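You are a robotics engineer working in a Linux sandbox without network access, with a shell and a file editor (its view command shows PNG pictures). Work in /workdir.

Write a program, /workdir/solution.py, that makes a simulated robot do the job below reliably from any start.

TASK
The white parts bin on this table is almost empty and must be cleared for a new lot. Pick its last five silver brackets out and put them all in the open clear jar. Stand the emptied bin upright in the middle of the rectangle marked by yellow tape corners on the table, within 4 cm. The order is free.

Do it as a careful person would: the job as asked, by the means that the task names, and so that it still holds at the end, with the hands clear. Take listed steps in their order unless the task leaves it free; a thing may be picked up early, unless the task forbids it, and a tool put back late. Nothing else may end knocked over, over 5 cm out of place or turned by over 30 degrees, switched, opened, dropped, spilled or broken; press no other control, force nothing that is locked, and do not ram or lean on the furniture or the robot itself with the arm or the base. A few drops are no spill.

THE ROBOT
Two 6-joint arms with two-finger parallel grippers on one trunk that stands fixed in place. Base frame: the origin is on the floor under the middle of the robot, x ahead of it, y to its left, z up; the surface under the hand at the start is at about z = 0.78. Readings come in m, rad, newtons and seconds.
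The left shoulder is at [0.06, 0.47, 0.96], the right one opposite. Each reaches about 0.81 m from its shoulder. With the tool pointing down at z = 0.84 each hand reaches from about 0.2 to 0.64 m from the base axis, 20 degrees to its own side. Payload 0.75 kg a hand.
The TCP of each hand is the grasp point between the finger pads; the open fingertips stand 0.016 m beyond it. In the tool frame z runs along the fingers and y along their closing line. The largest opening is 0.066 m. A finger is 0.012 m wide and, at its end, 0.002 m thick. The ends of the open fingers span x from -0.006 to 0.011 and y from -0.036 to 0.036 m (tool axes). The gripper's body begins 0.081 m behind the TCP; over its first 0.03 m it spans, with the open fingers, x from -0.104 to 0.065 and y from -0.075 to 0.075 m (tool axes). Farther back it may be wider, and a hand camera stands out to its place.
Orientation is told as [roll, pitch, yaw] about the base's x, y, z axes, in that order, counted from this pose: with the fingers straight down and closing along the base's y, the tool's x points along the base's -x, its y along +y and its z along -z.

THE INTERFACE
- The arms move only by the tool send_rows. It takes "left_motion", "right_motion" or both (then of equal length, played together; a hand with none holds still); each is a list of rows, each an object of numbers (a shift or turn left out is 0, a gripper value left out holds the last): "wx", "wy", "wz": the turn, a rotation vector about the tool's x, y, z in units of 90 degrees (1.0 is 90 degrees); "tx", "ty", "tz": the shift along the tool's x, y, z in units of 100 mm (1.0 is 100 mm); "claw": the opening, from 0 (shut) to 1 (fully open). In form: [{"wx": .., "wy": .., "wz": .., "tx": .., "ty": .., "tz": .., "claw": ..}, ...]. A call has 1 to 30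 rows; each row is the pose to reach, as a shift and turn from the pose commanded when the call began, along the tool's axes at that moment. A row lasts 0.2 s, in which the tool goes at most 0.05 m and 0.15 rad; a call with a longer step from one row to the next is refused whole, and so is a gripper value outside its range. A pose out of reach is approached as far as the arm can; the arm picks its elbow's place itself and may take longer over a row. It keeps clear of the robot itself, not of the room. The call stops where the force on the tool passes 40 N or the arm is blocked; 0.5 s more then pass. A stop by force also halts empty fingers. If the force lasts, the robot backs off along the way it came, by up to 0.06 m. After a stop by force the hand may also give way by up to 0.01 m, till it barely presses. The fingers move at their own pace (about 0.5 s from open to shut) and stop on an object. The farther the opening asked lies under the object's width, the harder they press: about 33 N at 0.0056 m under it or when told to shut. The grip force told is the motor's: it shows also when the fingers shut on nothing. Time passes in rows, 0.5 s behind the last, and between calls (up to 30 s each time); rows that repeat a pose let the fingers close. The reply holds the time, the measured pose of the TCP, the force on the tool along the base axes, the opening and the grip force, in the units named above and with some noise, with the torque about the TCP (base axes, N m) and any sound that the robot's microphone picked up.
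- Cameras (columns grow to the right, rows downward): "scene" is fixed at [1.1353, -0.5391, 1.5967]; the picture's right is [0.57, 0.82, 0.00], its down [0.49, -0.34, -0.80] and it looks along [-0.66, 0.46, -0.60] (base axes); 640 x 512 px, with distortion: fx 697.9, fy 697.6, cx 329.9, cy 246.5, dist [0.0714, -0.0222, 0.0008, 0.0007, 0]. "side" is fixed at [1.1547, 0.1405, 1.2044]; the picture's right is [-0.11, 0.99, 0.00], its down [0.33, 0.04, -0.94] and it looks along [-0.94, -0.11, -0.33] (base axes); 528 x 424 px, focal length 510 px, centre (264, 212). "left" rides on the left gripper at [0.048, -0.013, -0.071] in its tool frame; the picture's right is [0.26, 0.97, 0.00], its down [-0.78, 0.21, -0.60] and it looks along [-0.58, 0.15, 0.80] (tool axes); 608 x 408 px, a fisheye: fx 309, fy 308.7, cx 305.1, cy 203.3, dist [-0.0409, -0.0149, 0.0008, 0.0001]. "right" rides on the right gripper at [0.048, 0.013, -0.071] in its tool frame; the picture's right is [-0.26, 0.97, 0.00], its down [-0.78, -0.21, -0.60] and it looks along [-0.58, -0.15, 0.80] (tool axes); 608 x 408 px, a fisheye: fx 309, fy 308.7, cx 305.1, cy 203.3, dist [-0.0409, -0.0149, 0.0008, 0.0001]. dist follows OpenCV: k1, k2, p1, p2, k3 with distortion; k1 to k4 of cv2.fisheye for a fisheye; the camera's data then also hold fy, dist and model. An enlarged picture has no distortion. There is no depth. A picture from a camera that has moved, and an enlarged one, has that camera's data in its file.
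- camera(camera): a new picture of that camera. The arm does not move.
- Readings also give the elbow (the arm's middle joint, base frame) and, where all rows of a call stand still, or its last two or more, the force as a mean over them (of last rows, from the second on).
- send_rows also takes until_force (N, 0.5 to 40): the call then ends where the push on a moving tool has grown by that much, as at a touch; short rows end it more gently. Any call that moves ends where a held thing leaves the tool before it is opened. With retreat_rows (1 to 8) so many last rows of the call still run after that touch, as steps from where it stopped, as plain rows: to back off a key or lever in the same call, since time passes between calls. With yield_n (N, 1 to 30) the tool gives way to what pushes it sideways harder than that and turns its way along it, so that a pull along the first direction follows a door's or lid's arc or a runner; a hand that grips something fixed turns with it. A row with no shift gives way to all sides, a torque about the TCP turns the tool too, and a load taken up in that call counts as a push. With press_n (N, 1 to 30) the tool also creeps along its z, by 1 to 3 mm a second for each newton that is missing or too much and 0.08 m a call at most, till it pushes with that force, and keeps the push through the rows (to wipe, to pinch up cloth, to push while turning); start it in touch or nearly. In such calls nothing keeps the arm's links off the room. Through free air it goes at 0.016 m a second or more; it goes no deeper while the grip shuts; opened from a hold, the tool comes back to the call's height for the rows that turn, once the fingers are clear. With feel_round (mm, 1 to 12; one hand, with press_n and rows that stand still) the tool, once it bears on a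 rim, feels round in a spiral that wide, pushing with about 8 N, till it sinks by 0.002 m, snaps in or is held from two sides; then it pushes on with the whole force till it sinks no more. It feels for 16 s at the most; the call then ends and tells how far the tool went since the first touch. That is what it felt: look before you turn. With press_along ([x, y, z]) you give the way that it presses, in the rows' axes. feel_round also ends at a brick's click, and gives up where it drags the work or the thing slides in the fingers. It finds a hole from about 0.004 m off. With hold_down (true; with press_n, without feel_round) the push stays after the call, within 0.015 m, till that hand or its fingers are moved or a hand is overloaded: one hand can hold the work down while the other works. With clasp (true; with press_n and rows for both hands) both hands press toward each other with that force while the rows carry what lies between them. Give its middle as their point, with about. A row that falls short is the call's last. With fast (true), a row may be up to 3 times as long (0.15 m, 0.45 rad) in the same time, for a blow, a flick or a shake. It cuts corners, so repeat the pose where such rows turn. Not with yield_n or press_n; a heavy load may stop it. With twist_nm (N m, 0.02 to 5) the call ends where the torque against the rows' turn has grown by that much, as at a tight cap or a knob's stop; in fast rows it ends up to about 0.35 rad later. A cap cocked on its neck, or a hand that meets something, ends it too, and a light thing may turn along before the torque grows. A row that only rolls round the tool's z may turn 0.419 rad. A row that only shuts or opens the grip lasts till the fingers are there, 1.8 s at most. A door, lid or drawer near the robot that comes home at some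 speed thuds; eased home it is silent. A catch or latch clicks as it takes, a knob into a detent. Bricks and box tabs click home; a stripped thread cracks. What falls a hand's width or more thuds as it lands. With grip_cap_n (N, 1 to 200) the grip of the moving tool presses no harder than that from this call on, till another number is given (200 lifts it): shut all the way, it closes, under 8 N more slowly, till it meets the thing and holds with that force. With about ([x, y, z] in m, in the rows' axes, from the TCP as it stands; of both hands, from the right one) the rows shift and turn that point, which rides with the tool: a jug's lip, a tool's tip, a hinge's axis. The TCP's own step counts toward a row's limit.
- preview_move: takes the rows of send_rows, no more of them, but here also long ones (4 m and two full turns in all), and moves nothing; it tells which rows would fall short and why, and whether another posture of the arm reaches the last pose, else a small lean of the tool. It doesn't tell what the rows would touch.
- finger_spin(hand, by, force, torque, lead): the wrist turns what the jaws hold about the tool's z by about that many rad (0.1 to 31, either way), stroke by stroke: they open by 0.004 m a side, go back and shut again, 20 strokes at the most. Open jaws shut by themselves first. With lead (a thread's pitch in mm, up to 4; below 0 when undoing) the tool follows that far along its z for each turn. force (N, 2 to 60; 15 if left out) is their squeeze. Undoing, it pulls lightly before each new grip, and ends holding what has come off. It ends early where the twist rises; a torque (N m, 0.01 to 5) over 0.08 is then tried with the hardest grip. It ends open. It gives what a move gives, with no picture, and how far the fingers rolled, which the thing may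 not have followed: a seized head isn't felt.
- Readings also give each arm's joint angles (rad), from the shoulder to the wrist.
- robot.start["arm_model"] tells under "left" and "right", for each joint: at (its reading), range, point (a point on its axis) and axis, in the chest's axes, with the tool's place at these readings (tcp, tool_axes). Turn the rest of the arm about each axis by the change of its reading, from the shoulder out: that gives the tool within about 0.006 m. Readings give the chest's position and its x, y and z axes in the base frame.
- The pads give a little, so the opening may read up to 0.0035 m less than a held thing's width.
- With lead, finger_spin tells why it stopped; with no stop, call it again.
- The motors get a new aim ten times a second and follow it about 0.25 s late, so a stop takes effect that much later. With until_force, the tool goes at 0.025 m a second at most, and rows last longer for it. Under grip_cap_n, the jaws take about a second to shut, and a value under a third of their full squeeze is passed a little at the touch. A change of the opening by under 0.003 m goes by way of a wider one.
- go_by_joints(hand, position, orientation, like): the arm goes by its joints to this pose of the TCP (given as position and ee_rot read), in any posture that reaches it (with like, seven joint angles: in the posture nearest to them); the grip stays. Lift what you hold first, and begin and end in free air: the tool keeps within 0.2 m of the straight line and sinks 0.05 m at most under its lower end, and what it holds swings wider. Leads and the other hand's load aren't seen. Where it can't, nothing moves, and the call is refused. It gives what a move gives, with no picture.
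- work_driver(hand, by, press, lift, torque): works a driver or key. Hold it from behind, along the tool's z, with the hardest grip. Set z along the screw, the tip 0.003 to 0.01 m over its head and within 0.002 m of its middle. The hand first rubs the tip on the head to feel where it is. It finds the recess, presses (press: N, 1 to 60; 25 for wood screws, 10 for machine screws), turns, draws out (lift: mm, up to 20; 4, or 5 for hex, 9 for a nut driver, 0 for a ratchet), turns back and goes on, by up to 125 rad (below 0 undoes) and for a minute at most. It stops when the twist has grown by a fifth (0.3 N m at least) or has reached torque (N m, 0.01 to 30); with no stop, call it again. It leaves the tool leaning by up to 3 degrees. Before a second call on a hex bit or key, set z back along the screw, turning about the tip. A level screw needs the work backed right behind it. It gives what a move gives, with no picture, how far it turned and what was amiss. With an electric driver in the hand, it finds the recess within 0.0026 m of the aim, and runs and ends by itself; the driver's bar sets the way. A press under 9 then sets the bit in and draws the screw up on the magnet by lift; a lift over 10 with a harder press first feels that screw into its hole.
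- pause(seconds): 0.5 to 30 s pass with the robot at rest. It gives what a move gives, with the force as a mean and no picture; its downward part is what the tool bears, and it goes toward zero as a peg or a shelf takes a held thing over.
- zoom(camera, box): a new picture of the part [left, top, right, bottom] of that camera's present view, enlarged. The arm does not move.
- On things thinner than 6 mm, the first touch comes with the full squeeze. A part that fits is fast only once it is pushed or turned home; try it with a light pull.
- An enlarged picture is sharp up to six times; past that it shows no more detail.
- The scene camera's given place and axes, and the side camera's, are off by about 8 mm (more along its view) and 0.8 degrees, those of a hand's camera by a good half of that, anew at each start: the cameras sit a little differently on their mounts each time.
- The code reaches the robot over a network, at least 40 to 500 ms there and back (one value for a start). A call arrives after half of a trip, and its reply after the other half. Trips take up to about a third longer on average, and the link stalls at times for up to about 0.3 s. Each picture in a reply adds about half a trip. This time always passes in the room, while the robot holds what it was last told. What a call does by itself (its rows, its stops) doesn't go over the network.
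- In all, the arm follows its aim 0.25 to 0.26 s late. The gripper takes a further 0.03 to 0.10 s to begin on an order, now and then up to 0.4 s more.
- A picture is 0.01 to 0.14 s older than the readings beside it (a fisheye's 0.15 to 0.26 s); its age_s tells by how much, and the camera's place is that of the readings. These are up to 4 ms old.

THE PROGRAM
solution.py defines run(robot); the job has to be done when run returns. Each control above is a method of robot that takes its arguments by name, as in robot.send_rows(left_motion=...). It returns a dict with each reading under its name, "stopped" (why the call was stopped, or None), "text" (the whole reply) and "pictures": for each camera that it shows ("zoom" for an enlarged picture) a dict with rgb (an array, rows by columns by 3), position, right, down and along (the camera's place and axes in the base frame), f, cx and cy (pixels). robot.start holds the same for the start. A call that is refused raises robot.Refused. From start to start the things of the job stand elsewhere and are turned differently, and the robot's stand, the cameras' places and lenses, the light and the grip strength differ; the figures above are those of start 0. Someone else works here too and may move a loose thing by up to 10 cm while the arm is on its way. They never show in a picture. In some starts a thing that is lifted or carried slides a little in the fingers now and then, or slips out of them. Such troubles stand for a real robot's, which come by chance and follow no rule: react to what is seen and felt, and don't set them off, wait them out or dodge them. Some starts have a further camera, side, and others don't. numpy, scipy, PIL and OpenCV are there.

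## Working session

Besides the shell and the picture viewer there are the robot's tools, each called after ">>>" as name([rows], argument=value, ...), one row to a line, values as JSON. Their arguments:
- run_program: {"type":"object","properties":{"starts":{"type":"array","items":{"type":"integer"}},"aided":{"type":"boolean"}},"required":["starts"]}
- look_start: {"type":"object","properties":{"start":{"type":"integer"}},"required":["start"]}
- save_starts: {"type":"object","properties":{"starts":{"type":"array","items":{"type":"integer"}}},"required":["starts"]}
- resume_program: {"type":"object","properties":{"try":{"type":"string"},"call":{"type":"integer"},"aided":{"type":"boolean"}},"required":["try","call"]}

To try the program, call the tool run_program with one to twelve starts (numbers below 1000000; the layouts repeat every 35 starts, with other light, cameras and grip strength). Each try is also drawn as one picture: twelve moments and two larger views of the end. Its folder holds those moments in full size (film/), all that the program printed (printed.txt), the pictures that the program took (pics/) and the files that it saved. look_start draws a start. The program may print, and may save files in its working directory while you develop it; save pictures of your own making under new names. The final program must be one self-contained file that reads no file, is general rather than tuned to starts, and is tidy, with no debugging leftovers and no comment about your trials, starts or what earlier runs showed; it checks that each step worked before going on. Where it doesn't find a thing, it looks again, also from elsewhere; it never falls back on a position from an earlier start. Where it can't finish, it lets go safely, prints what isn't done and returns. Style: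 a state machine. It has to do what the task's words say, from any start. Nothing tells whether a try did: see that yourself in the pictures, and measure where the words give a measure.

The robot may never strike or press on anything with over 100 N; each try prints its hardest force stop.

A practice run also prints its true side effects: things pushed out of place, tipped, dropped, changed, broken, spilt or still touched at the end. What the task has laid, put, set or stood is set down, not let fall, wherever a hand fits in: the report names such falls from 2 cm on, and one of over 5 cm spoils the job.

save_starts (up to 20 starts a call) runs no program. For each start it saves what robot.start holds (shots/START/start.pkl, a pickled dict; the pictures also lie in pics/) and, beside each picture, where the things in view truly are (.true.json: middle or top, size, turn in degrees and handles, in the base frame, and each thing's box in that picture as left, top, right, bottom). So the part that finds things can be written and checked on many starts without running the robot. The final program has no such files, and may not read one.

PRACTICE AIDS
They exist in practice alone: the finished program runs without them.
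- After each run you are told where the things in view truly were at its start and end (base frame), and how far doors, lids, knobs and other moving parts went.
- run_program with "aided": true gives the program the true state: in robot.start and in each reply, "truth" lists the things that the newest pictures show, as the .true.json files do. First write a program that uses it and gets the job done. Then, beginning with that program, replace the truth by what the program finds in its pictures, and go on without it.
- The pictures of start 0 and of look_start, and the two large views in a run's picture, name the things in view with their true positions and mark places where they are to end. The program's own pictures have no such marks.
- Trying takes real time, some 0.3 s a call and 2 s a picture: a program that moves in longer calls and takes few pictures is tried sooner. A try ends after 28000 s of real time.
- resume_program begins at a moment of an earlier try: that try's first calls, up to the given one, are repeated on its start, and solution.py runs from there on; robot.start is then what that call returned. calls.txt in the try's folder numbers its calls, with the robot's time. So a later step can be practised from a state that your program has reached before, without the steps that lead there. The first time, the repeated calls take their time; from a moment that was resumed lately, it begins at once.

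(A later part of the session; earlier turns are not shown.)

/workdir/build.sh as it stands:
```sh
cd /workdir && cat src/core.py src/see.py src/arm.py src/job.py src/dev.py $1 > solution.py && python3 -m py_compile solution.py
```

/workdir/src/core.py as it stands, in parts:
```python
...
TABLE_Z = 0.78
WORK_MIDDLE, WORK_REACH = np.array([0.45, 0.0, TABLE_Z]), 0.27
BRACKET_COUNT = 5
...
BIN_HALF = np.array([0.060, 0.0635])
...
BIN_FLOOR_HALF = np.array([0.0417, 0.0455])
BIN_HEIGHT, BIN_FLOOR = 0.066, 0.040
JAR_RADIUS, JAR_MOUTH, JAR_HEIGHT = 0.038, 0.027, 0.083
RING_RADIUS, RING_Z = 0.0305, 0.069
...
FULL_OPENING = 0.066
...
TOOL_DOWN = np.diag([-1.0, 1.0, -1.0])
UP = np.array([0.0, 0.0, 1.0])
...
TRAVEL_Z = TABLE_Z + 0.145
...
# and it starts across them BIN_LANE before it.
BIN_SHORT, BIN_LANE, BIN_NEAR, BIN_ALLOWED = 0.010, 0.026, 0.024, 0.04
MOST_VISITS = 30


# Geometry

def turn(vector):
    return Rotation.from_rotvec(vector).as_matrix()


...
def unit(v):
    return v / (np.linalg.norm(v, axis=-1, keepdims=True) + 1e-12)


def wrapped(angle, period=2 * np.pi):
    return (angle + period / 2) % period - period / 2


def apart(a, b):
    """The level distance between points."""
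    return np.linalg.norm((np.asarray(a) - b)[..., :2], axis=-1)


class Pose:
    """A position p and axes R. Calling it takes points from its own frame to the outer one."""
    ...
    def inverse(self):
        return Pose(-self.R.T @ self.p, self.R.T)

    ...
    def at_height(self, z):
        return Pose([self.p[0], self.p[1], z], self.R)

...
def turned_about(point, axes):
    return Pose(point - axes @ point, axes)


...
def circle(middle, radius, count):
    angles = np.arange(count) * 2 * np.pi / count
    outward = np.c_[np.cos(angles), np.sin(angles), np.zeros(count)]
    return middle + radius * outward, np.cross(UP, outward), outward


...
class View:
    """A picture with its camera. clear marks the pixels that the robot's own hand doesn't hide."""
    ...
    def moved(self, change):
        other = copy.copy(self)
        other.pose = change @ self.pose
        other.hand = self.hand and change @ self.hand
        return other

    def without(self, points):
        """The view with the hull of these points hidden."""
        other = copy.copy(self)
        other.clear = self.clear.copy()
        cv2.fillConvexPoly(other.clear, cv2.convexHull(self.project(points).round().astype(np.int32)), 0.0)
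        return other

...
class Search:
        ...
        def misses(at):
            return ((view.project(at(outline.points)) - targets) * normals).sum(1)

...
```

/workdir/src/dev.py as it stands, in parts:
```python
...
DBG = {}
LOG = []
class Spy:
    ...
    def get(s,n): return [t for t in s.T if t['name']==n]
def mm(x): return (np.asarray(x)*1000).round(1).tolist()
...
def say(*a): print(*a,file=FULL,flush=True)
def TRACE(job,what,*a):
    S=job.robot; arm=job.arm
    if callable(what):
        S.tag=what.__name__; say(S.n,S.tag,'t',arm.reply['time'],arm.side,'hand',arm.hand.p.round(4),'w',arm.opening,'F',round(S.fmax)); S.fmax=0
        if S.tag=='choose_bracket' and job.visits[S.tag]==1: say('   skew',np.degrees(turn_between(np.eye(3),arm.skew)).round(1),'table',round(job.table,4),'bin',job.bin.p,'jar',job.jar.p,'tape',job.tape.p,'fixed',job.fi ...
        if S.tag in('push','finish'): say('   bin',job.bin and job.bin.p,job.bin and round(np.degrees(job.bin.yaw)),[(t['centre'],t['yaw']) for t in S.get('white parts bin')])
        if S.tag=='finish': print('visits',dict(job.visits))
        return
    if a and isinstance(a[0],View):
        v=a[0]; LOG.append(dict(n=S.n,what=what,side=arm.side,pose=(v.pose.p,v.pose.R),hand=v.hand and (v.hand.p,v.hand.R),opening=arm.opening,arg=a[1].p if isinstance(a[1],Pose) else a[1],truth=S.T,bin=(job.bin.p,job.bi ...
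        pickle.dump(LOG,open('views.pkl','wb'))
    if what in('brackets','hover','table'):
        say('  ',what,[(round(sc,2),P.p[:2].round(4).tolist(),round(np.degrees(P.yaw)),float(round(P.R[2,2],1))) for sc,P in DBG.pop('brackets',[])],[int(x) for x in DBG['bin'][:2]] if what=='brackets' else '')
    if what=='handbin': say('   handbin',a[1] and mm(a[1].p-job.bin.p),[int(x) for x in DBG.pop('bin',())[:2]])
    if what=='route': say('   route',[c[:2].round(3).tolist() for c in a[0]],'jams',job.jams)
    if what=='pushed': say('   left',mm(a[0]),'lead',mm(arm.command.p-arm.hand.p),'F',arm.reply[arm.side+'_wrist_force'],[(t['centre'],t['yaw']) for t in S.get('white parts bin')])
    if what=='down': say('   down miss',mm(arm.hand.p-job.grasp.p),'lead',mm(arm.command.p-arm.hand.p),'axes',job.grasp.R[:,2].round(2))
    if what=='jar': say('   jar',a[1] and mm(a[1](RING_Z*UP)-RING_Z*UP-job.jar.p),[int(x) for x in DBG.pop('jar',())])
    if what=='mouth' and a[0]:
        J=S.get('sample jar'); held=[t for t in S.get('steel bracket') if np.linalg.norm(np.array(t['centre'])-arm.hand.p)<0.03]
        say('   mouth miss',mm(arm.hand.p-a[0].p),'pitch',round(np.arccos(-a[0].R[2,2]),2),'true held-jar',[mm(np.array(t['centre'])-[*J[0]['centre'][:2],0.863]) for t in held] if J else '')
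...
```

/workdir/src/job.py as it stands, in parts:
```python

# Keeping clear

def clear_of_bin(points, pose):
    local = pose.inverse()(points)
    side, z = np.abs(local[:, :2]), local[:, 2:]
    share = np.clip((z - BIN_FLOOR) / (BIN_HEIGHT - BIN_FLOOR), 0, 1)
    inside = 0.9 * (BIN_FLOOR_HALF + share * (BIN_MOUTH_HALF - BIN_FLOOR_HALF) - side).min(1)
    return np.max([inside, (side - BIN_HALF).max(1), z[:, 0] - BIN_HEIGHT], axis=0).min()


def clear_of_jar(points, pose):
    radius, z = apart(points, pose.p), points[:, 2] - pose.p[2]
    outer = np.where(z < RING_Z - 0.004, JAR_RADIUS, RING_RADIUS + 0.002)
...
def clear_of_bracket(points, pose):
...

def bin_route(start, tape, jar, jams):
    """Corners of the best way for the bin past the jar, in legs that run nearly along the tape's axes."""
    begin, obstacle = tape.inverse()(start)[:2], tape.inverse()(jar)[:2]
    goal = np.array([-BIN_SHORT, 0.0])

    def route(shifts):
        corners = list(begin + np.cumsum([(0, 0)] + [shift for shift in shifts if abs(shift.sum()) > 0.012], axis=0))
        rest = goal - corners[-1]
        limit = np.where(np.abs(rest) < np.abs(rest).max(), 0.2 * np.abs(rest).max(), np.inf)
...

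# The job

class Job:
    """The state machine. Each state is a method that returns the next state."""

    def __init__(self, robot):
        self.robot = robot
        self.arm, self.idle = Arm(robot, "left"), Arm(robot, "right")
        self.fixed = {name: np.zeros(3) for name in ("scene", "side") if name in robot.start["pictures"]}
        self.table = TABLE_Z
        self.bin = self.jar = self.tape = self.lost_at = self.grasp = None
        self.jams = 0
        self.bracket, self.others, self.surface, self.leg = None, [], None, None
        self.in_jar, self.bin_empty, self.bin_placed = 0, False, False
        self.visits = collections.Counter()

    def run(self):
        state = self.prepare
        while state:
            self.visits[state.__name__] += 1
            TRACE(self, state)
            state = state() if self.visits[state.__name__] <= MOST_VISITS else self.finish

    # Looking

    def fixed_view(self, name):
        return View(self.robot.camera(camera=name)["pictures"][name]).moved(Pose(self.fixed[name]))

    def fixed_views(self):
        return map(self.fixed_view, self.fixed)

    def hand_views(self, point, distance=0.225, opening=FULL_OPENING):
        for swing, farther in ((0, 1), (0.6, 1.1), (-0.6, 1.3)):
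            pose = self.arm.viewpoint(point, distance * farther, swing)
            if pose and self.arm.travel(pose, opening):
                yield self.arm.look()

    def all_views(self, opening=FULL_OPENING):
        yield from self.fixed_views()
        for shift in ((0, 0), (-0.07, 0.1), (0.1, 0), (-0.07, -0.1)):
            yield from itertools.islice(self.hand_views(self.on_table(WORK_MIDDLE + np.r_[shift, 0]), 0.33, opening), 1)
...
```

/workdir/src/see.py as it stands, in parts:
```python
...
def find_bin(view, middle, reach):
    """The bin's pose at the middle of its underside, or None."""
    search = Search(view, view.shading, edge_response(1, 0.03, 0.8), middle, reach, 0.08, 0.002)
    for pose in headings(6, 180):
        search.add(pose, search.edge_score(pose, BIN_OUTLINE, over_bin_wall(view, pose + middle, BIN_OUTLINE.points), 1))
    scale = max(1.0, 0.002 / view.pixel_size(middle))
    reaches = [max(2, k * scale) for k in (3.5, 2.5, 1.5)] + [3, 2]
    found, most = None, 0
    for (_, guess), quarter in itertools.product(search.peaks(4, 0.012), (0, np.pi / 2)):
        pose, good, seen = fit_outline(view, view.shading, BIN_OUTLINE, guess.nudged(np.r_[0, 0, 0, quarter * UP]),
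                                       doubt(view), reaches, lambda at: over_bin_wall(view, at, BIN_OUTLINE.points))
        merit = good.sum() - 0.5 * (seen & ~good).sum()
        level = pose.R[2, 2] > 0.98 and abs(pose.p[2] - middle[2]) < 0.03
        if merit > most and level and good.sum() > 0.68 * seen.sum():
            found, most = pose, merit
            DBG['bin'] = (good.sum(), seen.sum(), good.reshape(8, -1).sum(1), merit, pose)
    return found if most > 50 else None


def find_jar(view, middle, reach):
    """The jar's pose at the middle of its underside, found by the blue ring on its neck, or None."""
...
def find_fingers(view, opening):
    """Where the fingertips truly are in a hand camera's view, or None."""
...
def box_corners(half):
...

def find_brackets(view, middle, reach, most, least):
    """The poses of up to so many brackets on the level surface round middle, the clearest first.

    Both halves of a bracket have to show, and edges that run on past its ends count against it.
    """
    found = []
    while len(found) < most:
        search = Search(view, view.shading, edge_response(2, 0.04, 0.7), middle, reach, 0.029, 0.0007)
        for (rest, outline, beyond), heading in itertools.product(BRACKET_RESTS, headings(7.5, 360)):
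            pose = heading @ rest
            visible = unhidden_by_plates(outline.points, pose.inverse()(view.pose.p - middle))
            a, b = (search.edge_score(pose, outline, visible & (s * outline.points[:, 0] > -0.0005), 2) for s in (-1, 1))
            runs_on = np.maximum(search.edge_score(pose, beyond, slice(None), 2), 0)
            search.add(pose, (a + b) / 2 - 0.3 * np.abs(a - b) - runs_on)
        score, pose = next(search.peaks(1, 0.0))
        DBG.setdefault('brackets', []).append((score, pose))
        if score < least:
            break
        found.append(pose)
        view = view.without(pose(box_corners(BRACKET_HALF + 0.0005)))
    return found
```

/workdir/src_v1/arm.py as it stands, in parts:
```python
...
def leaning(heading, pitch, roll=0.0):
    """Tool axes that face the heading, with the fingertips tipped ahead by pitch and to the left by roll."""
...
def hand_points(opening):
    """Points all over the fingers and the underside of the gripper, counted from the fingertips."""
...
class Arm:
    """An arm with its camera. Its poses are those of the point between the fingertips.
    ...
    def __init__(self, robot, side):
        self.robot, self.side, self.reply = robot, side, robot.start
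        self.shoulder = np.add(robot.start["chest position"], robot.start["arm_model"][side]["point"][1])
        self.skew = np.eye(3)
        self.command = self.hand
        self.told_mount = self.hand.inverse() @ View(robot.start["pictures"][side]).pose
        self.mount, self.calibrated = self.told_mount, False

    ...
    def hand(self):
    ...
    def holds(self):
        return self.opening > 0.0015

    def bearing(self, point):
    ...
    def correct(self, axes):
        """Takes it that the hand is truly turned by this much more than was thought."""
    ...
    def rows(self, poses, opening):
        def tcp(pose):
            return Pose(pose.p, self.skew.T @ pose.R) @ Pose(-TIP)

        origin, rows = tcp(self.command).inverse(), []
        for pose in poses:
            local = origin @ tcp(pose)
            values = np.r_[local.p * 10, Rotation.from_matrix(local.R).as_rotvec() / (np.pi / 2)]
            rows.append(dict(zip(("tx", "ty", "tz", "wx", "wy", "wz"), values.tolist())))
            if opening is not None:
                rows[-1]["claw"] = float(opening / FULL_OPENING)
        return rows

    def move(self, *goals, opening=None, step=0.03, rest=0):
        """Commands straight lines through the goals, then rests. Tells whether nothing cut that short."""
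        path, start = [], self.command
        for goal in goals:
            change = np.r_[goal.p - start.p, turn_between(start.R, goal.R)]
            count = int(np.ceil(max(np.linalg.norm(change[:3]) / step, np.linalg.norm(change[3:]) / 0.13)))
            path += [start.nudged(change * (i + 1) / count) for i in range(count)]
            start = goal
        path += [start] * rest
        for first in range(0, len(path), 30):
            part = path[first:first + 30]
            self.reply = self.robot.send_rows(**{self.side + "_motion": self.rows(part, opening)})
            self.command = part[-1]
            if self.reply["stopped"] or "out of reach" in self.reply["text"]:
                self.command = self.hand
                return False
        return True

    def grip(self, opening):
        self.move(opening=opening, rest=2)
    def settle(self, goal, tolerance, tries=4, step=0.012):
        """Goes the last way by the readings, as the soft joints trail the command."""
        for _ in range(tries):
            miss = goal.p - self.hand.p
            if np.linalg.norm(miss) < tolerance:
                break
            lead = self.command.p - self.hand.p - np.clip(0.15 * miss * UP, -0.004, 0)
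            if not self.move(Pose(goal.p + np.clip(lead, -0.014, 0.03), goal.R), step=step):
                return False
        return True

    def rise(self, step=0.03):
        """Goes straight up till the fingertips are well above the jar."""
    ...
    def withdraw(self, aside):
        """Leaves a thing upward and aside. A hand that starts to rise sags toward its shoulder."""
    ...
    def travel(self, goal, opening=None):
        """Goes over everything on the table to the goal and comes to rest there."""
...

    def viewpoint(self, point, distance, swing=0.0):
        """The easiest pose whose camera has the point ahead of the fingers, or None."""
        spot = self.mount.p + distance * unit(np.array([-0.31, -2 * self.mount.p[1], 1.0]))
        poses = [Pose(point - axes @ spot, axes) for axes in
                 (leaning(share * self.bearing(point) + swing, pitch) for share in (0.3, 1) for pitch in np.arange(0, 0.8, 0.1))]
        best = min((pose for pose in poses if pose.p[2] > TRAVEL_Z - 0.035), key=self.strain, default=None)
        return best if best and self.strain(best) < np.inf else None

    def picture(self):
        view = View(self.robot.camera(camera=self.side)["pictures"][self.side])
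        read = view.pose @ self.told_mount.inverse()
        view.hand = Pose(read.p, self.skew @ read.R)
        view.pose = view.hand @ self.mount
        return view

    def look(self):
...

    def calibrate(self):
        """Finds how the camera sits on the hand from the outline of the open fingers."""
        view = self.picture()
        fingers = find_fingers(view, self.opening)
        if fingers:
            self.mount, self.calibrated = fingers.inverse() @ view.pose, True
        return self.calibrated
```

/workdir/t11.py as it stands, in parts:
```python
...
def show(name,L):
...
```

```bash
cd /workdir; rm -rf src_v2; cp -r src src_v2; python3 - <<'E'
s=open('src/core.py').read()
s=s.replace("""BIN_SHORT, BIN_LANE, BIN_NEAR, BIN_ALLOWED = 0.010, 0.026, 0.024, 0.04
MOST_VISITS = 30
""","""BIN_SHORT, BIN_LANE, BIN_NEAR, BIN_ALLOWED = 0.010, 0.026, 0.024, 0.04

# The scores from which a match with a bracket is worth a closer look, and from which it is believed.
BRACKET_MAYBE, BRACKET_SURE = 0.26, 0.33

# Each new attempt at one bracket takes it elsewhere: so far along it, and so far over the surface.
GRASP_VARIANTS = ((0.0, 0.001), (0.0, -0.001), (0.006, 0.0), (-0.006, 0.0))
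""")
open('src/core.py','w').write(s)

s=open('src/see.py').read()
s=s.replace("""            found, most = pose, merit
            DBG['jar']""","""            found, most = Pose(pose(RING_Z * UP) - RING_Z * UP), merit
            DBG['jar']""")
s=s.replace("""def find_brackets(""",'''def bare_table(view, bin_pose, jar_pose):
    """The view without the bin, the jar and anything as blue as the jar's lid."""
    view = view.without(bin_pose(box_corners([*(BIN_HALF + 0.003), BIN_HEIGHT / 2]) + BIN_HEIGHT / 2 * UP))
    view = view.without(jar_pose(np.vstack([circle(z * UP, JAR_RADIUS, 16)[0] for z in (0, RING_Z)])))
    blue = (view.rgb[..., 2] - view.rgb[..., 0]) / (view.rgb.mean(2) + 40) > 0.4
    view.clear *= 1 - cv2.dilate(blue.astype(np.uint8), np.ones((11, 11), np.uint8))
    return view


def find_brackets(''')
open('src/see.py','w').write(s.rstrip('\n')+'\n')

s=open('src/arm.py').read()
s=s.replace("""        self.skew = np.eye(3)
        self.command = self.hand
""","""        self.outward = np.sign(self.shoulder[1])
        self.skew, self.shut = np.eye(3), False
        self.command = self.hand
""")
s=s.replace("return self.opening > 0.0015","return self.shut and self.opening > 0.0015")
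s=s.replace("""float(opening / FULL_OPENING)""","""min(1.0, float(opening / FULL_OPENING))""")
s=s.replace("""            self.reply = self.robot.send_rows(**{self.side + "_motion": self.rows(part, opening)})
            self.command = part[-1]
""","""            try:
                self.reply = self.robot.send_rows(**{self.side + "_motion": self.rows(part, opening)})
            except self.robot.Refused:
                return False
            self.command = part[-1]
            if opening is not None:
                self.shut = opening == 0
""")
s=s.replace("np.clip(lead, -0.014, 0.03)","np.clip(lead, -0.02, 0.03)")
a=s.index("    def viewpoint("); b=s.index("    def picture(")
s=s[:a]+'''    def park(self):
        """Draws the hand back to its shoulder, out of the fixed cameras' sight of the table."""
        pose = Pose(self.shoulder + [0.17, -0.17 * self.outward, 0.08], TOOL_DOWN)
        if apart(self.command.p, pose.p) > 0.01:
            self.travel(pose)

'''+s[b:]
a=s.index("    def calibrate(")
s=s[:a]+'''    def look_at(self, point, distance, swing=0.0):
        """A view with the point ahead of the open fingers, from the easiest pose, or None."""
        spot = self.mount.p + distance * unit(np.array([-0.31, -2 * self.mount.p[1], 1.0]))
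        turns = [leaning(share * self.bearing(point) + swing, pitch)
                 for share in (0.3, 1) for pitch in np.arange(0, 0.8, 0.1)]
        poses = [Pose(point - axes @ spot, axes) for axes in turns]
        best = min((pose for pose in poses if pose.p[2] > TRAVEL_Z - 0.035), key=self.strain, default=None)
        return self.look() if best and self.strain(best) < np.inf and self.travel(best, FULL_OPENING) else None

    def calibrate(self):
        """Finds how the camera sits on the hand from the outline of the open fingers."""
        for x, y in ((0.33, 0.22), (0.36, 0.3), (0.3, 0.12)):
            if self.calibrated:
                break
            self.travel(Pose([x, y * self.outward, TRAVEL_Z + 0.02], TOOL_DOWN), FULL_OPENING)
            view = self.picture()
            fingers = find_fingers(view, self.opening)
            if fingers:
                self.mount, self.calibrated = fingers.inverse() @ view.pose, True
'''
open('src/arm.py','w').write(s)

s=open('src/job.py').read()
a=s.index("# The job\n")
head=s[:a].replace("# Keeping clear\n","""# Planning

Grasp = collections.namedtuple("Grasp", "bracket surface pose opening")
Leg = collections.namedtuple("Leg", "start end opening")

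""")
head=head.replace("def bin_route(",'''def spots_round(points):
    """Places from which to search the table round these points, the nearest and latest first."""
    shifts = sorted(itertools.product((0, -0.09, 0.09), repeat=2), key=np.linalg.norm)
    spots = [points[-1]]
    for shift, point in itertools.product(shifts, points[::-1]):
        spot = point + np.r_[shift, 0]
        if apart(spots, spot).min() > 0.04:
            spots.append(spot)
    return spots


def bin_route(''')
body='''# The job

class Job:
    """The state machine. Each state is a method that returns the next state.

    The agenda holds the chores and their arms. Its later entries serve only for what is left undone.
    """

    def __init__(self, robot):
        self.robot = robot
        self.arm, self.idle = Arm(robot, "left"), Arm(robot, "right")
        self.agenda = 2 * [(self.choose_bracket, "left"), (self.choose_bracket, "right"), (self.plan_push, "left")]
        self.chore, self.visits = None, collections.Counter()
        self.camera_shifts = {name: np.zeros(3) for name in ("scene", "side") if name in robot.start["pictures"]}
        self.table = TABLE_Z
        self.bin = self.jar = self.tape = self.grasp = self.leg = None
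        self.in_jar, self.bin_empty, self.jams = 0, False, 0
        self.misses, self.losses, self.spots = [], [], []

    def run(self):
        state = self.next_chore
        while state:
            self.visits[state] += 1
            TRACE(self, state)
            state = state()

    @property
    def missing(self):
        return max(0, BRACKET_COUNT - self.in_jar)

    @property
    def bin_placed(self):
        return bool(self.tape) and apart(self.bin.p, self.tape.p) < BIN_ALLOWED - 0.005

    # Looking

    def on_table(self, point):
        return np.array([point[0], point[1], self.table])

    def fixed_view(self, name):
        return View(self.robot.camera(camera=name)["pictures"][name]).moved(Pose(self.camera_shifts[name]))

    def fixed_views(self):
        return map(self.fixed_view, self.camera_shifts)

    def all_views(self):
        """Views of the workplace from the fixed cameras, then from the empty hand."""
        self.arm.park()
        yield from self.fixed_views()
        yield from filter(None, (self.arm.look_at(self.on_table(WORK_MIDDLE[:2] + shift), 0.33)
                                 for shift in ((0, 0), (-0.07, 0.1), (0.1, 0), (-0.07, -0.1))))

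    def find(self, finder, views):
        return next(filter(None, (finder(view, self.on_table(WORK_MIDDLE), WORK_REACH) for view in views)), None)

    def levelled(self, view, reach):
        """Measures the bin in a hand's view and levels the view by it. None where the bin doesn't show."""
        found = find_bin(view, self.on_table(self.bin.p), reach)
        if not found:
            return None
        levelling = turn(np.cross(found.R[:, 2], UP))
        change = turned_about(view.hand.p, levelling)
        self.arm.correct(levelling)
        self.bin = change @ found
        self.table = self.bin.p[2]
        return view.moved(change)

    def look_into_bin(self):
        """Views of the bin from above and from several sides. They follow the bin if it was moved."""
        for distance, swing in ((0.225, 0), (0.25, 0.6), (0.24, 0), (0.29, -0.6)):
            expected = self.bin
            view = self.arm.look_at(expected(BIN_FLOOR * UP), distance, swing)
            levelled = view and self.levelled(view, 0.13)
            if levelled and apart(self.bin.p, expected.p) < 0.045:
                yield levelled
            elif view and not levelled:
                self.bin = self.find(find_bin, self.all_views()) or expected

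    # Planning the hand's poses

    def misses_at(self, bracket):
        return sum(apart(miss, bracket.p) < 0.012 for miss in self.misses)

    def plan_grasp(self, bracket, others, surface):
        """The grasp across the bracket's middle with most room for the hand, or None."""
        best, lowest = None, np.inf
        across = 0.009 if abs(bracket.R[2, 1]) > 0.5 else 0.014
        least_room = -0.006 if surface > self.table + 0.01 else -0.002
        shift, over = GRASP_VARIANTS[self.misses_at(bracket)]
        pitches, rolls = (-0.15, 0, 0.1, 0.2, 0.3, 0.45, 0.6), (0, -0.12, 0.12, -0.25, 0.25, -0.38, 0.38)
        for flip, pitch, roll, gap in itertools.product((0, np.pi), pitches, rolls, (0.009, 0.006)):
            axes, points = leaning(bracket.yaw + flip, pitch, roll), hand_points(across + gap)
            height = surface + over - (points @ axes[2]).min()
            for along, aside in itertools.product((0, -0.005, 0.005), (0, -0.0015, 0.0015)):
                pose = Pose(bracket.p + turn(bracket.yaw * UP) @ [shift + along, aside, 0], axes).at_height(height)
                cost = (self.arm.strain(pose.at_height(TRAVEL_Z - 0.03)) + 2 * roll ** 2
                        + 30 * (abs(along) + 0.009 - gap) + 60 * abs(aside))
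                if cost < lowest:
                    placed = pose(points)
                    room = min(clear_of_bin(placed, self.bin), clear_of_jar(placed, self.jar))
                    free = min([room] + [clear_of_bracket(placed, other) + 0.001 for other in others])
                    cost += 100 * max(0.0, 0.003 - free)
                    if cost < lowest and room > least_room:
                        best, lowest = Grasp(bracket, surface, pose, across + gap), cost
        return best

    def plan_any_grasp(self, brackets, surface):
        """A grasp of the bracket that was missed least often, or None."""
        worth_a_try = [bracket for bracket in brackets if self.misses_at(bracket) < len(GRASP_VARIANTS)]
        grasps = (self.plan_grasp(bracket, [other for other in brackets if other is not bracket], surface)
                  for bracket in sorted(worth_a_try, key=self.misses_at))
        return next(filter(None, grasps), None)

    def in_mouth(self, axes):
        """The pose with these axes that has the fingertips in the jar's mouth."""
        return Pose(self.jar(JAR_HEIGHT * UP) + 0.007 * axes[:, 2] * [1, 1, 0] - 0.008 * UP, axes)

    def plan_release(self):
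        """The easiest pose in the jar's mouth, or None where the jar is out of reach."""
        def strain(pose):
            return self.arm.strain(pose + 0.028 * UP)

        heading = self.arm.bearing(self.jar.p)
        best = min((self.in_mouth(leaning(heading, pitch)) for pitch in np.arange(0.1, 0.8, 0.04)), key=strain)
        return best if strain(best) < np.inf else None

    def plan_leg(self, begin, finish):
        """Where the fingertips start and end to slide the bin from begin to finish, or None.

        They push on its outside to move it ahead or to the right, and else draw it from the inside.
        """
        shift = (finish - begin) @ self.tape.R
        axis = np.abs(shift).argmax()
        way, heading = np.sign(shift[axis]) * self.tape.R[:, axis], self.tape.yaw - axis * np.pi / 2
        span = np.abs(way @ self.bin.R)[:2]
        if way @ turn(heading * UP)[:, 0] > 0:
            openings, height = (FULL_OPENING, 0.04), 0.032
            start, end = begin - way * (span @ BIN_HALF + 0.022), finish - way * (BIN_HALF[span.argmax()] + 0.004)
        else:
            openings, height = (0.04,), BIN_FLOOR + 0.012
            start, end = begin, finish + way * (BIN_FLOOR_HALF[span.argmax()] - 0.006)
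        start, end = self.on_table(start) + height * UP, self.on_table(end) + height * UP
        best, lowest = None, np.inf
        for opening, pitch, roll in itertools.product(openings, (0.28, 0.42, 0.55, 0.7), np.arange(-6, 7) * 0.075):
            poses = [Pose(point, leaning(heading, pitch, roll)) for point in np.linspace(start, end, 6)]
            room = min(clear_of_jar(pose(hand_points(opening)), self.jar) for pose in poses)
            cost = (max(self.arm.strain(pose + 0.03 * UP) for pose in poses) + 100 * max(0.0, 0.008 - room)
                    + 20 * (FULL_OPENING - opening) + 2 * max(0.0, 0.42 - pitch))
            if cost < lowest and room > 0.002:
                best, lowest = Leg(poses[0], poses[-1], opening), cost
        return best

    # States that begin and end the chores

    def next_chore(self):
        """Takes up the next chore that is still open, with the arm that it names."""
        while self.agenda:
            self.chore, side = self.agenda.pop(0)
            done = self.bin_placed if self.chore == self.plan_push else self.bin_empty and not self.missing
            if not done:
                if side != self.arm.side:
                    self.arm, self.idle = self.idle, self.arm
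                self.visits.clear()
                self.misses, self.jams = [], 0
                return self.prepare
        return self.finish

    def prepare(self):
        self.idle.park()
        self.arm.calibrate()
        return self.survey

    def survey(self):
        """Finds bin, jar and tape, and brings the fixed cameras to agree with the hand's on the bin."""
        if self.visits[self.survey] > 5:
            return self.next_chore
        self.bin = self.find(find_bin, self.all_views()) or self.bin
        view = self.bin and next(self.look_into_bin(), None)
        if not view:
            return self.survey
        self.arm.park()
        seen = {name: find_bin(self.fixed_view(name), self.bin.p, 0.06) for name in self.camera_shifts}
        seen = {name: pose for name, pose in seen.items() if pose and apart(pose.p, self.bin.p) < 0.04}
        if seen:
            twist = np.mean([wrapped(pose.yaw - self.bin.yaw, np.pi / 2) for pose in seen.values()])
            twisting = turn(np.clip(twist, -0.15, 0.15) * UP)
            self.arm.correct(twisting)
            self.bin = turned_about(view.hand.p, twisting) @ self.bin
        elif self.visits[self.survey] == 1:
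            return self.survey
        for name, pose in seen.items():
            self.camera_shifts[name] += self.bin.p - pose.p
        self.losses = self.losses or [self.bin.p]
        self.spots = spots_round(self.losses)
        self.jar = self.find(find_jar, self.all_views())
        tape = self.chore == self.plan_push and self.find(find_tape, self.all_views())
        if tape:
            self.tape = Pose(tape.p, turn(wrapped(tape.yaw, np.pi / 2) * UP))
        return self.chore if self.jar and (self.tape or self.chore != self.plan_push) else self.survey

    def finish(self):
        self.arm.park()
        if self.missing:
            print(f"Not done: only {self.in_jar} of {BRACKET_COUNT} brackets are known to be in the jar.")
        if not self.bin_empty:
            print("Not done: the bin was not seen to be empty.")
        if not self.bin_placed:
            print("Not done: the bin was not seen to stand between the tape marks.")
        return None

    # States that bring a bracket into the jar

    def choose_bracket(self):
        """Looks into the bin, and from several sides while brackets are missing."""
        if not self.plan_release():
            return self.next_chore
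        view = None
        for view in self.look_into_bin():
            floor = self.bin(BIN_FLOOR * UP)
            found = find_brackets(view, floor, 0.042, BRACKET_COUNT, BRACKET_MAYBE if self.missing else BRACKET_SURE)
            TRACE(self, 'brackets', view, floor)
            self.bin_empty, self.grasp = not found, self.plan_any_grasp(found, floor[2])
            if self.grasp:
                return self.approach
            if not self.missing:
                return self.next_chore
        return self.search_table if view else self.survey

    def search_table(self):
        """Looks for lost brackets, from where they left the fingers outward."""
        if not self.spots:
            return self.next_chore
        view = self.arm.look_at(self.on_table(self.spots[0]), 0.225)
        if view:
            view = self.levelled(view, 0.03) or view
            self.jar = find_jar(view, self.on_table(self.jar.p), 0.03) or self.jar
            spot = self.on_table(self.spots[0])
            found = find_brackets(bare_table(view, self.bin, self.jar), spot, 0.055, 3, BRACKET_MAYBE)
            TRACE(self, 'table', view, spot)
            self.grasp = self.plan_any_grasp(found, self.table)
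            if self.grasp:
                return self.approach
        self.spots.pop(0)
        return self.search_table

    def approach(self):
        """Hovers just over the bracket and measures it once more from there."""
        if self.visits[self.approach] > 30:
            return self.next_chore
        bracket, surface, pose, opening = self.grasp
        if not self.arm.travel(pose + 0.04 * UP, opening):
            return self.note_miss
        view, spot = self.arm.look(), np.r_[bracket.p[:2], surface]
        found = find_brackets(view, spot, 0.009, 1, BRACKET_SURE)
        TRACE(self, 'hover', view, spot)
        if not found or abs(wrapped(found[0].yaw - bracket.yaw, np.pi)) > 0.3:
            return self.note_miss
        self.grasp = self.grasp._replace(pose=pose + (found[0].p - bracket.p) * [1, 1, 0])
        return self.pick

    def pick(self):
        """Goes down round the bracket, shuts the fingers and lifts it."""
        arm, pose = self.arm, self.grasp.pose
        down = arm.settle(pose + 0.014 * UP, 0.002, 3) and arm.settle(pose, 0.0012, 3)
        TRACE(self, 'down')
        if not down or arm.hand.p[2] > pose.p[2] + 0.005:
            return self.note_miss
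        arm.grip(0)
        if not arm.holds:
            arm.grip(self.grasp.opening)
            return self.note_miss
        arm.rise(step=0.02)
        self.visits[self.carry] = self.visits[self.release] = 0
        return self.carry if arm.holds else self.note_loss

    def carry(self):
        """Brings the bracket over the jar and measures the jar's mouth from there."""
        arm, pose = self.arm, self.plan_release()
        if not pose or self.visits[self.carry] > 6:
            return self.put_back
        hover = pose + 0.032 * UP
        arrived = arm.settle(hover, 0.003, 2) if apart(arm.hand.p, hover.p) < 0.03 else arm.travel(hover)
        if not arm.holds:
            return self.note_loss
        if not arrived:
            return self.carry
        view = arm.look()
        found = find_jar(view, self.on_table(self.jar.p), 0.05)
        TRACE(self, 'jar', view, found)
        self.jar = found or self.find(find_jar, self.fixed_views())
        if not self.jar:
            return self.put_back
        return self.release if found and apart(self.jar.p, arm.hand.p) < 0.018 else self.carry

    def lower_to(self, height):
        """Sinks to this height over the place of release. Tells whether the camera shows the hand there."""
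        arm, axes = self.arm, self.arm.command.R
        if not arm.settle(self.in_mouth(axes) + height * UP, 0.003):
            return False
        view = arm.look()
        found = find_jar(view, self.jar.p, 0.02)
        TRACE(self, 'jar', view, found)
        if found:
            self.jar = found.at_height(self.jar.p[2])
        elif self.visits[self.release] == 1:
            return False
        goal = self.in_mouth(axes) + height * UP
        TRACE(self, 'mouth', goal)
        return apart(arm.hand.p, goal.p) < 0.007 and arm.hand.p[2] < goal.p[2] + 0.008

    def release(self):
        """Opens the fingers once they are in the jar's mouth with the bracket still between them."""
        arm = self.arm
        inside = self.lower_to(0.016) and self.lower_to(0.0) and arm.holds
        if inside:
            arm.grip(arm.opening + 0.005)
            self.in_jar += 1
        arm.withdraw(0.004 * turn(arm.bearing(arm.hand.p) * UP)[:, 0])
        return self.choose_bracket if inside else self.carry

    def put_back(self):
        """Sets the bracket down where it was picked."""
        arm, pose = self.arm, self.grasp.pose
        arm.travel(pose + 0.04 * UP)
        arm.settle(pose + 0.002 * UP, 0.002)
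        arm.grip(self.grasp.opening)
        self.misses.append(self.grasp.bracket.p)
        return self.survey

    def note_miss(self):
        self.misses.append(self.grasp.bracket.p)
        return self.choose_bracket if self.grasp.surface > self.table + 0.01 else self.search_table

    def note_loss(self):
        self.losses.append(self.arm.hand.p)
        self.spots = spots_round(self.losses)
        return self.choose_bracket

    # States that slide the bin onto the tape marks

    def plan_push(self):
        """Looks where the bin stands, and plans the next leg of its way."""
        found = self.find(find_bin, self.all_views())
        if not found:
            return self.survey
        self.bin = found
        stuck = self.jams > 2 or self.visits[self.plan_push] > 10
        if apart(self.bin.p, self.tape.p) < BIN_NEAR or stuck or (self.jams and self.bin_placed):
            return self.next_chore
        self.jar = self.find(find_jar, self.fixed_views()) or self.jar
        route = bin_route(self.bin.p, self.tape, self.jar.p, self.jams)
        TRACE(self, 'route', route)
        self.leg = self.plan_leg(*route[:2])
        return self.push if self.leg else self.next_chore

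    def bin_unmoved(self):
        for view in itertools.chain([self.arm.look()], self.fixed_views()):
            found = find_bin(view, self.on_table(self.bin.p), 0.03)
            TRACE(self, 'handbin', view, found)
            if found and apart(found.p, self.bin.p) < 0.015:
                return True
        return False

    def push(self):
        """Sets two fingertips against one wall of the bin and slides it one leg."""
        arm, (start, end, opening) = self.arm, self.leg
        way = unit(end.p - start.p)
        if not (arm.travel(start.at_height(self.table + BIN_HEIGHT + 0.03), opening) and self.bin_unmoved()):
            return self.plan_push
        if not arm.settle(start, 0.004, 3) or arm.hand.p[2] > start.p[2] + 0.012:
            return self.survey
        left = (end.p - arm.hand.p) @ way
        while left > 0.003:
            free = arm.settle(end + -way * max(0.0, left - 0.04), 0.0, 1, step=0.008)
            before, left = left, (end.p - arm.hand.p) @ way
            TRACE(self, 'pushed', left)
            if not free or before - left < 0.3 * min(before, 0.04):
                self.jams += left > 0.01
                break
        arm.withdraw(-0.03 * way)
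        return self.plan_push


def run(robot):
    Job(robot).run()
'''
open('src/job.py','w').write(head+body)

s=open('src/dev.py').read()
s=s.replace("job.visits[S.tag]==1","job.visits[what]==1").replace("'tape',job.tape.p,'fixed',job.fixed","'fixed',job.camera_shifts")
s=s.replace("if S.tag=='finish': print('visits',dict(job.visits))","ALL[S.tag]+=1\n        if S.tag=='finish': print('visits',' '.join(f'{k}:{v}' for k,v in ALL.items()))")
s=s.replace("LOG = []","LOG = []; ALL=collections.Counter()")
s=s.replace("job.grasp.p)","job.grasp.pose.p)").replace("job.grasp.R[","job.grasp.pose.R[").replace("jar=job.jar.p))","jar=job.jar.p))")
s=s.replace("mm(a[1](RING_Z*UP)-RING_Z*UP-job.jar.p)","mm(a[1].p-job.jar.p)")
s=s.replace("if S.tag in('push','finish'): say('   bin',","if S.tag in('push','finish'): say('   tape',job.tape and job.tape.p,'bin',")
s=s.replace("        if S.tag=='choose_bracket' and","        if S.tag=='approach': g=job.grasp; say('   grasp',g.bracket.p.round(4),'misses',job.misses_at(g.bracket),'axis',g.pose.R[:,2].round(2),'opening',g.opening,'room',mm([clear_of_bin(g.pose(hand_points(g.opening)),job.bin),clear_of_jar(g.pose(hand_points(g.opening)),job.jar)]),'true',[(t['centre'],t['yaw'],t['tilt']) for t in S.get('steel bracket') if apart(t['centre'],g.bracket.p)<0.025])\n        if S.tag=='choose_bracket' and")
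open('src/dev.py','w').write(s)
E
sh build.sh; awk 'length>120' src/core.py src/see.py src/arm.py src/job.py
```

```text
        search.add(pose, search.edge_score(pose, BIN_OUTLINE, over_bin_wall(view, pose + middle, BIN_OUTLINE.points), 1))
            a, b = (search.edge_score(pose, outline, visible & (s * outline.points[:, 0] > -0.0005), 2) for s in (-1, 1))
```

>>> run_program(starts=[12,16,30,700009], aided=true)

```text
start 12: the program ran to its end; ended at 278 s after 160 calls; force stops 0; side effects: none; picture: runs/019_start12/film.png
truly, at the start (base frame, m): steel bracket middle [0.398, 0.05, 0.824], turned 0.0 degrees; sample jar middle [0.404, -0.086, 0.821], turned -104.0 degrees; steel bracket middle [0.398, 0.077, 0.824], turned 0.0 degrees; steel bracket middle [0.398, 0.023, 0.824], turned 0.0 degrees; steel bracket middle [0.442, 0.068, 0.824], turned 0.0 degrees; steel bracket middle [0.442, 0.032, 0.824], turned 0.0 degrees; white parts bin middle [0.42, 0.05, 0.813], turned -90.0 degrees; yellow tape marks top [0.578, -0.03, 0.78], turned -90.0 degrees; jar lid middle [0.4, -0.2, 0.787], turned -90.0 degrees
truly, at the end (base frame, m): steel bracket middle [0.398, -0.096, 0.789], turned -105.0 degrees; sample jar middle [0.404, -0.085, 0.821], turned -104.0 degrees; steel bracket middle [0.423, -0.085, 0.788], turned -86.0 degrees; steel bracket middle [0.412, -0.065, 0.788], turned -22.0 degrees; steel bracket middle [0.41, -0.083, 0.792], turned -38.0 degrees; steel bracket middle [0.406, -0.078, 0.794], turned -46.0 degrees; white parts bin middle [0.563, -0.026, 0.813], turned -89.0 degrees; yellow tape marks top [0.578, -0.03, 0.78], turned -90.0 degrees; jar lid middle [0.4, -0.2, 0.787], turned -90.0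 degrees
truly, parts that move: left cupboard right door turns from 0 (shut) to 100 (open) degrees: 0 at the start, 0 to 0 on the way, 0 at the end
visits next_chore:3 prepare:2 survey:2 choose_bracket:6 approach:5 pick:5 carry:5 release:5 plan_push:3 push:2 finish:1

start 16: the program ran to its end; ended at 255 s after 169 calls; force stops 0; side effects: none; picture: runs/019_start16/film.png
truly, at the start (base frame, m): steel bracket middle [0.408, 0.067, 0.824], turned -2.0 degrees; sample jar middle [0.406, -0.08, 0.821], turned 109.0 degrees; steel bracket middle [0.409, 0.094, 0.824], turned -2.0 degrees; steel bracket middle [0.407, 0.04, 0.824], turned -2.0 degrees; steel bracket middle [0.453, 0.083, 0.824], turned -2.0 degrees; steel bracket middle [0.451, 0.047, 0.824], turned -2.0 degrees; white parts bin middle [0.43, 0.066, 0.813], turned -92.0 degrees; yellow tape marks top [0.578, -0.03, 0.78], turned -90.0 degrees; jar lid middle [0.4, -0.2, 0.787], turned -90.0 degrees; rusty bracket middle [0.65, 0.265, 0.784], turned -127.0 degrees
truly, at the end (base frame, m): steel bracket middle [0.393, -0.081, 0.79], turned -67.0 degrees; sample jar middle [0.393, -0.084, 0.821], turned 112.0 degrees; steel bracket middle [0.402, -0.096, 0.788], turned -50.0 degrees; steel bracket middle [0.391, -0.078, 0.799], turned -71.0 degrees; steel bracket middle [0.387, -0.07, 0.796], turned -62.0 degrees; steel bracket middle [0.383, -0.069, 0.797], turned -68.0 degrees; white parts bin middle [0.568, -0.04, 0.813], turned -92.0 degrees; yellow tape marks top [0.578, -0.03, 0.78], turned -90.0 degrees; jar lid middle [0.4, -0.2, 0.787], turned -90.0 degrees
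truly, parts that move: left cupboard right door turns from 0 (shut) to 100 (open) degrees: 0 at the start, 0 to 0 on the way, 0 at the end
  MOVED 32 release tcp [ 0.4   -0.08   0.874] jar [0.402, -0.082, 0.821] 110/0 d4
  MOVED 117 release tcp [ 0.39  -0.084  0.874] jar [0.393, -0.084, 0.821] 112/0 d3
visits next_chore:3 prepare:2 survey:2 choose_bracket:6 approach:5 pick:5 carry:5 release:5 plan_push:4 push:3 finish:1

start 30: the program ran to its end; ended at 216 s after 163 calls; force stops 0; side effects: none; picture: runs/019_start30/film.png
truly, at the start (base frame, m): steel bracket middle [0.398, 0.1, 0.824], turned 0.0 degrees; sample jar middle [0.407, -0.042, 0.821], turned 160.0 degrees; steel bracket middle [0.398, 0.127, 0.824], turned 0.0 degrees; steel bracket middle [0.398, 0.073, 0.824], turned 0.0 degrees; steel bracket middle [0.442, 0.118, 0.824], turned 0.0 degrees; steel bracket middle [0.442, 0.082, 0.824], turned 0.0 degrees; white parts bin middle [0.42, 0.1, 0.813], turned -90.0 degrees; yellow tape marks top [0.578, 0.02, 0.78], turned -90.0 degrees; jar lid middle [0.4, -0.15, 0.787], turned -90.0 degrees
truly, at the end (base frame, m): steel bracket middle [0.398, -0.03, 0.789], turned -55.0 degrees; sample jar middle [0.407, -0.042, 0.821], turned 160.0 degrees; steel bracket middle [0.419, -0.053, 0.791], turned -106.0 degrees; steel bracket middle [0.403, -0.058, 0.79], turned -48.0 degrees; steel bracket middle [0.41, -0.051, 0.794], turned -59.0 degrees; steel bracket middle [0.418, -0.053, 0.788], turned -106.0 degrees; white parts bin middle [0.57, 0.02, 0.813], turned -91.0 degrees; yellow tape marks top [0.578, 0.02, 0.78], turned -90.0 degrees; jar lid middle [0.4, -0.15, 0.787], turned -90.0 degrees
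truly, parts that move: left cupboard right door turns from 0 (shut) to 100 (open) degrees: 0 at the start, 0 to 0 on the way, 0 at the end; index button slides from 0 (shut) to 3 (open) mm: -0 at the start, -0 to -0 on the way, -0 at the end
  MOVED 21 pick tcp [0.402 0.104 0.839] bracket [0.399, 0.07, 0.824] 0/0 d3; bin [0.42, 0.097, 0.813] -90/0 d3
visits next_chore:3 prepare:2 survey:2 choose_bracket:6 approach:5 pick:5 carry:5 release:5 plan_push:4 push:3 finish:1

start 700009: the program ran to its end; ended at 200 s after 153 calls; force stops 0; side effects: none; picture: runs/019_start700009/film.png
truly, at the start (base frame, m): steel bracket middle [0.398, 0.05, 0.824], turned 0.0 degrees; sample jar middle [0.401, -0.095, 0.821], turned 134.0 degrees; steel bracket middle [0.398, 0.077, 0.824], turned 0.0 degrees; steel bracket middle [0.398, 0.023, 0.824], turned 0.0 degrees; steel bracket middle [0.442, 0.068, 0.824], turned 0.0 degrees; steel bracket middle [0.442, 0.032, 0.824], turned 0.0 degrees; white parts bin middle [0.42, 0.05, 0.813], turned -90.0 degrees; yellow tape marks top [0.578, -0.03, 0.78], turned -90.0 degrees; jar lid middle [0.4, -0.2, 0.787], turned -90.0 degrees; rusty bracket middle [0.65, 0.265, 0.784], turned -127.0 degrees
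truly, at the end (base frame, m): steel bracket middle [0.425, -0.106, 0.791], turned -127.0 degrees; sample jar middle [0.402, -0.094, 0.821], turned 133.0 degrees; steel bracket middle [0.394, -0.081, 0.789], turned 120.0 degrees; steel bracket middle [0.409, -0.111, 0.793], turned -61.0 degrees; steel bracket middle [0.411, -0.106, 0.795], turned -61.0 degrees; steel bracket middle [0.409, -0.104, 0.796], turned -58.0 degrees; white parts bin middle [0.56, -0.026, 0.813], turned -89.0 degrees; yellow tape marks top [0.578, -0.03, 0.78], turned -90.0 degrees; jar lid middle [0.4, -0.2, 0.787], turned -90.0 degrees
truly, parts that move: left cupboard right door turns from 0 (shut) to 100 (open) degrees: 0 at the start, 0 to 0 on the way, 0 at the end; index button slides from 0 (shut) to 3 (open) mm: -0 at the start, -0 to -0 on the way, -0 at the end
visits next_chore:3 prepare:2 survey:2 choose_bracket:6 approach:5 pick:5 carry:5 release:5 plan_push:3 push:2 finish:1
```

```bash
cd /workdir; grep -E 'mouth|release|  jar|handbin|skew' runs/019_start16/trace.txt | cut -c1-170; grep -E 'grasp|down|hover' runs/019_start30/trace.txt | cut -c1-200
```

```text
   skew [ 3.7 -0.3 -6.6] table 0.7807 bin [0.4277 0.0584 0.7807] jar [ 0.405  -0.0908  0.7821] fixed {'scene': array([ 0.0032, -0.0034, -0.0022]), 'side': array([-0.0036,
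   jar [-3.6, 6.5, 3.2] [60, 60]
23 release t 38.7 left hand [ 0.4112 -0.0952  0.8993] w 0.0142 F 8
   jar [0.9, 0.9, -0.1] [63, 69]
   mouth miss [-0.5, -0.1, 0.2] pitch 0.58 true held-jar [[-2.0, 0.0, 11.0]]
   jar [1.4, 0.8, -0.8] [44, 52]
   mouth miss [-1.8, -0.6, 1.1] pitch 0.58 true held-jar [[-3.0, 0.0, -5.0]]
   jar [-6.0, -3.5, 0.2] [72, 72]
46 release t 71.9 left hand [ 0.4077 -0.0857  0.898 ] w 0.0136 F 8
   jar [1.2, 1.2, -0.6] [59, 64]
   mouth miss [-1.5, -0.3, -1.2] pitch 0.54 true held-jar [[-1.0, -2.0, 9.0]]
   jar [1.2, 0.6, -1.1] [43, 52]
   mouth miss [-2.5, -2.0, -0.1] pitch 0.54 true held-jar [[-1.0, -4.0, -6.0]]
   jar [-4.9, -1.8, -0.1] [72, 72]
68 release t 102.1 left hand [ 0.4042 -0.0869  0.8999] w 0.0137 F 7
   jar [0.9, 1.3, -0.5] [60, 68]
   mouth miss [-1.0, -2.1, 0.2] pitch 0.54 true held-jar [[-2.0, -3.0, 11.0]]
   jar [2.4, 0.0, -2.8] [44, 54]
   mouth miss [-2.0, 0.2, -0.7] pitch 0.54 true held-jar [[-1.0, -1.0, -6.0]]
   jar [-5.3, -2.0, -0.1] [72, 72]
89 release t 131.0 left hand [ 0.4029 -0.0892  0.8982] w 0.0136 F 5
   jar [0.6, 0.9, -0.5] [58, 69]
   mouth miss [-0.1, 0.2, 2.8] pitch 0.54 true held-jar [[-1.0, -2.0, 13.0]]
   jar [2.3, 0.5, -2.8] [44, 55]
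   mouth miss [-2.9, -0.8, 1.2] pitch 0.54 true held-jar [[-1.0, -3.0, -5.0]]
   jar [-5.3, -2.3, 0.1] [72, 72]
110 release t 159.6 left hand [ 0.4004 -0.0891  0.9014] w 0.0141 F 8
   jar [1.0, 1.1, -0.5] [57, 66]
   mouth miss [-2.8, -1.8, -0.7] pitch 0.54 true held-jar [[-4.0, -3.0, 7.0]]
   jar [3.1, -0.6, -4.0] [46, 55]
   mouth miss [-3.9, 0.1, 0.6] pitch 0.54 true held-jar [[-2.0, -2.0, -7.0]]
   handbin [-5.0, -3.6, -5.4] [111, 111]
   handbin [3.6, 7.2, 6.3] [84, 99]
   handbin [-0.9, 0.7, 2.0] [99, 118]
   grasp [0.3972 0.1048 0.8258] misses 0 axis [ 0.  0. -1.] opening 0.023 room [13.4, 54.6] true [([0.398, 0.1, 0.824], 0.0, 0), ([0.398, 0.127, 0.824], 0.0, 0)]
   hover [(0.66, [0.3979, 0.1041], 0, 1.0)] 
   down miss [0.7, -1.0, 0.6] lead [-4.0, 2.7, -7.1] axes [ 0.  0. -1.]
   grasp [0.4406 0.085  0.8257] misses 0 axis [ 0.1  0.  -1. ] opening 0.023 room [10.9, 50.3] true [([0.441, 0.08, 0.824], 0.0, 0)]
   hover [(0.63, [0.4406, 0.085], 0, 1.0)] 
   down miss [-0.1, -0.2, -0.2] lead [-2.9, 1.9, -6.8] axes [ 0.1  0.  -1. ]
   grasp [0.3968 0.1289 0.8258] misses 0 axis [ 0.  0. -1.] opening 0.023 room [4.9, 56.6] true [([0.397, 0.124, 0.824], 0.0, 0)]
   hover [(0.66, [0.3975, 0.1282], 0, 1.0)] 
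   down miss [0.8, 0.1, 0.3] lead [-3.2, 2.7, -7.4] axes [ 0.  0. -1.]
   grasp [0.3961 0.0747 0.8258] misses 0 axis [ 0.  0. -1.] opening 0.023 room [5.1, 44.3] true [([0.397, 0.069, 0.824], 1.0, 0)]
   hover [(0.64, [0.3968, 0.074], 0, 1.0)] 
   down miss [-1.1, -0.0, 0.8] lead [-0.4, 1.7, -8.4] axes [ 0.  0. -1.]
   grasp [0.4399 0.1188 0.8258] misses 0 axis [ 0.  0. -1.] opening 0.023 room [10.4, 56.4] true [([0.441, 0.114, 0.824], 1.0, 0)]
   hover [(0.62, [0.4399, 0.1174], 0, 1.0)] 
   down miss [0.8, -0.2, 0.4] lead [-3.2, 1.4, -7.9] axes [ 0.  0. -1.]
```

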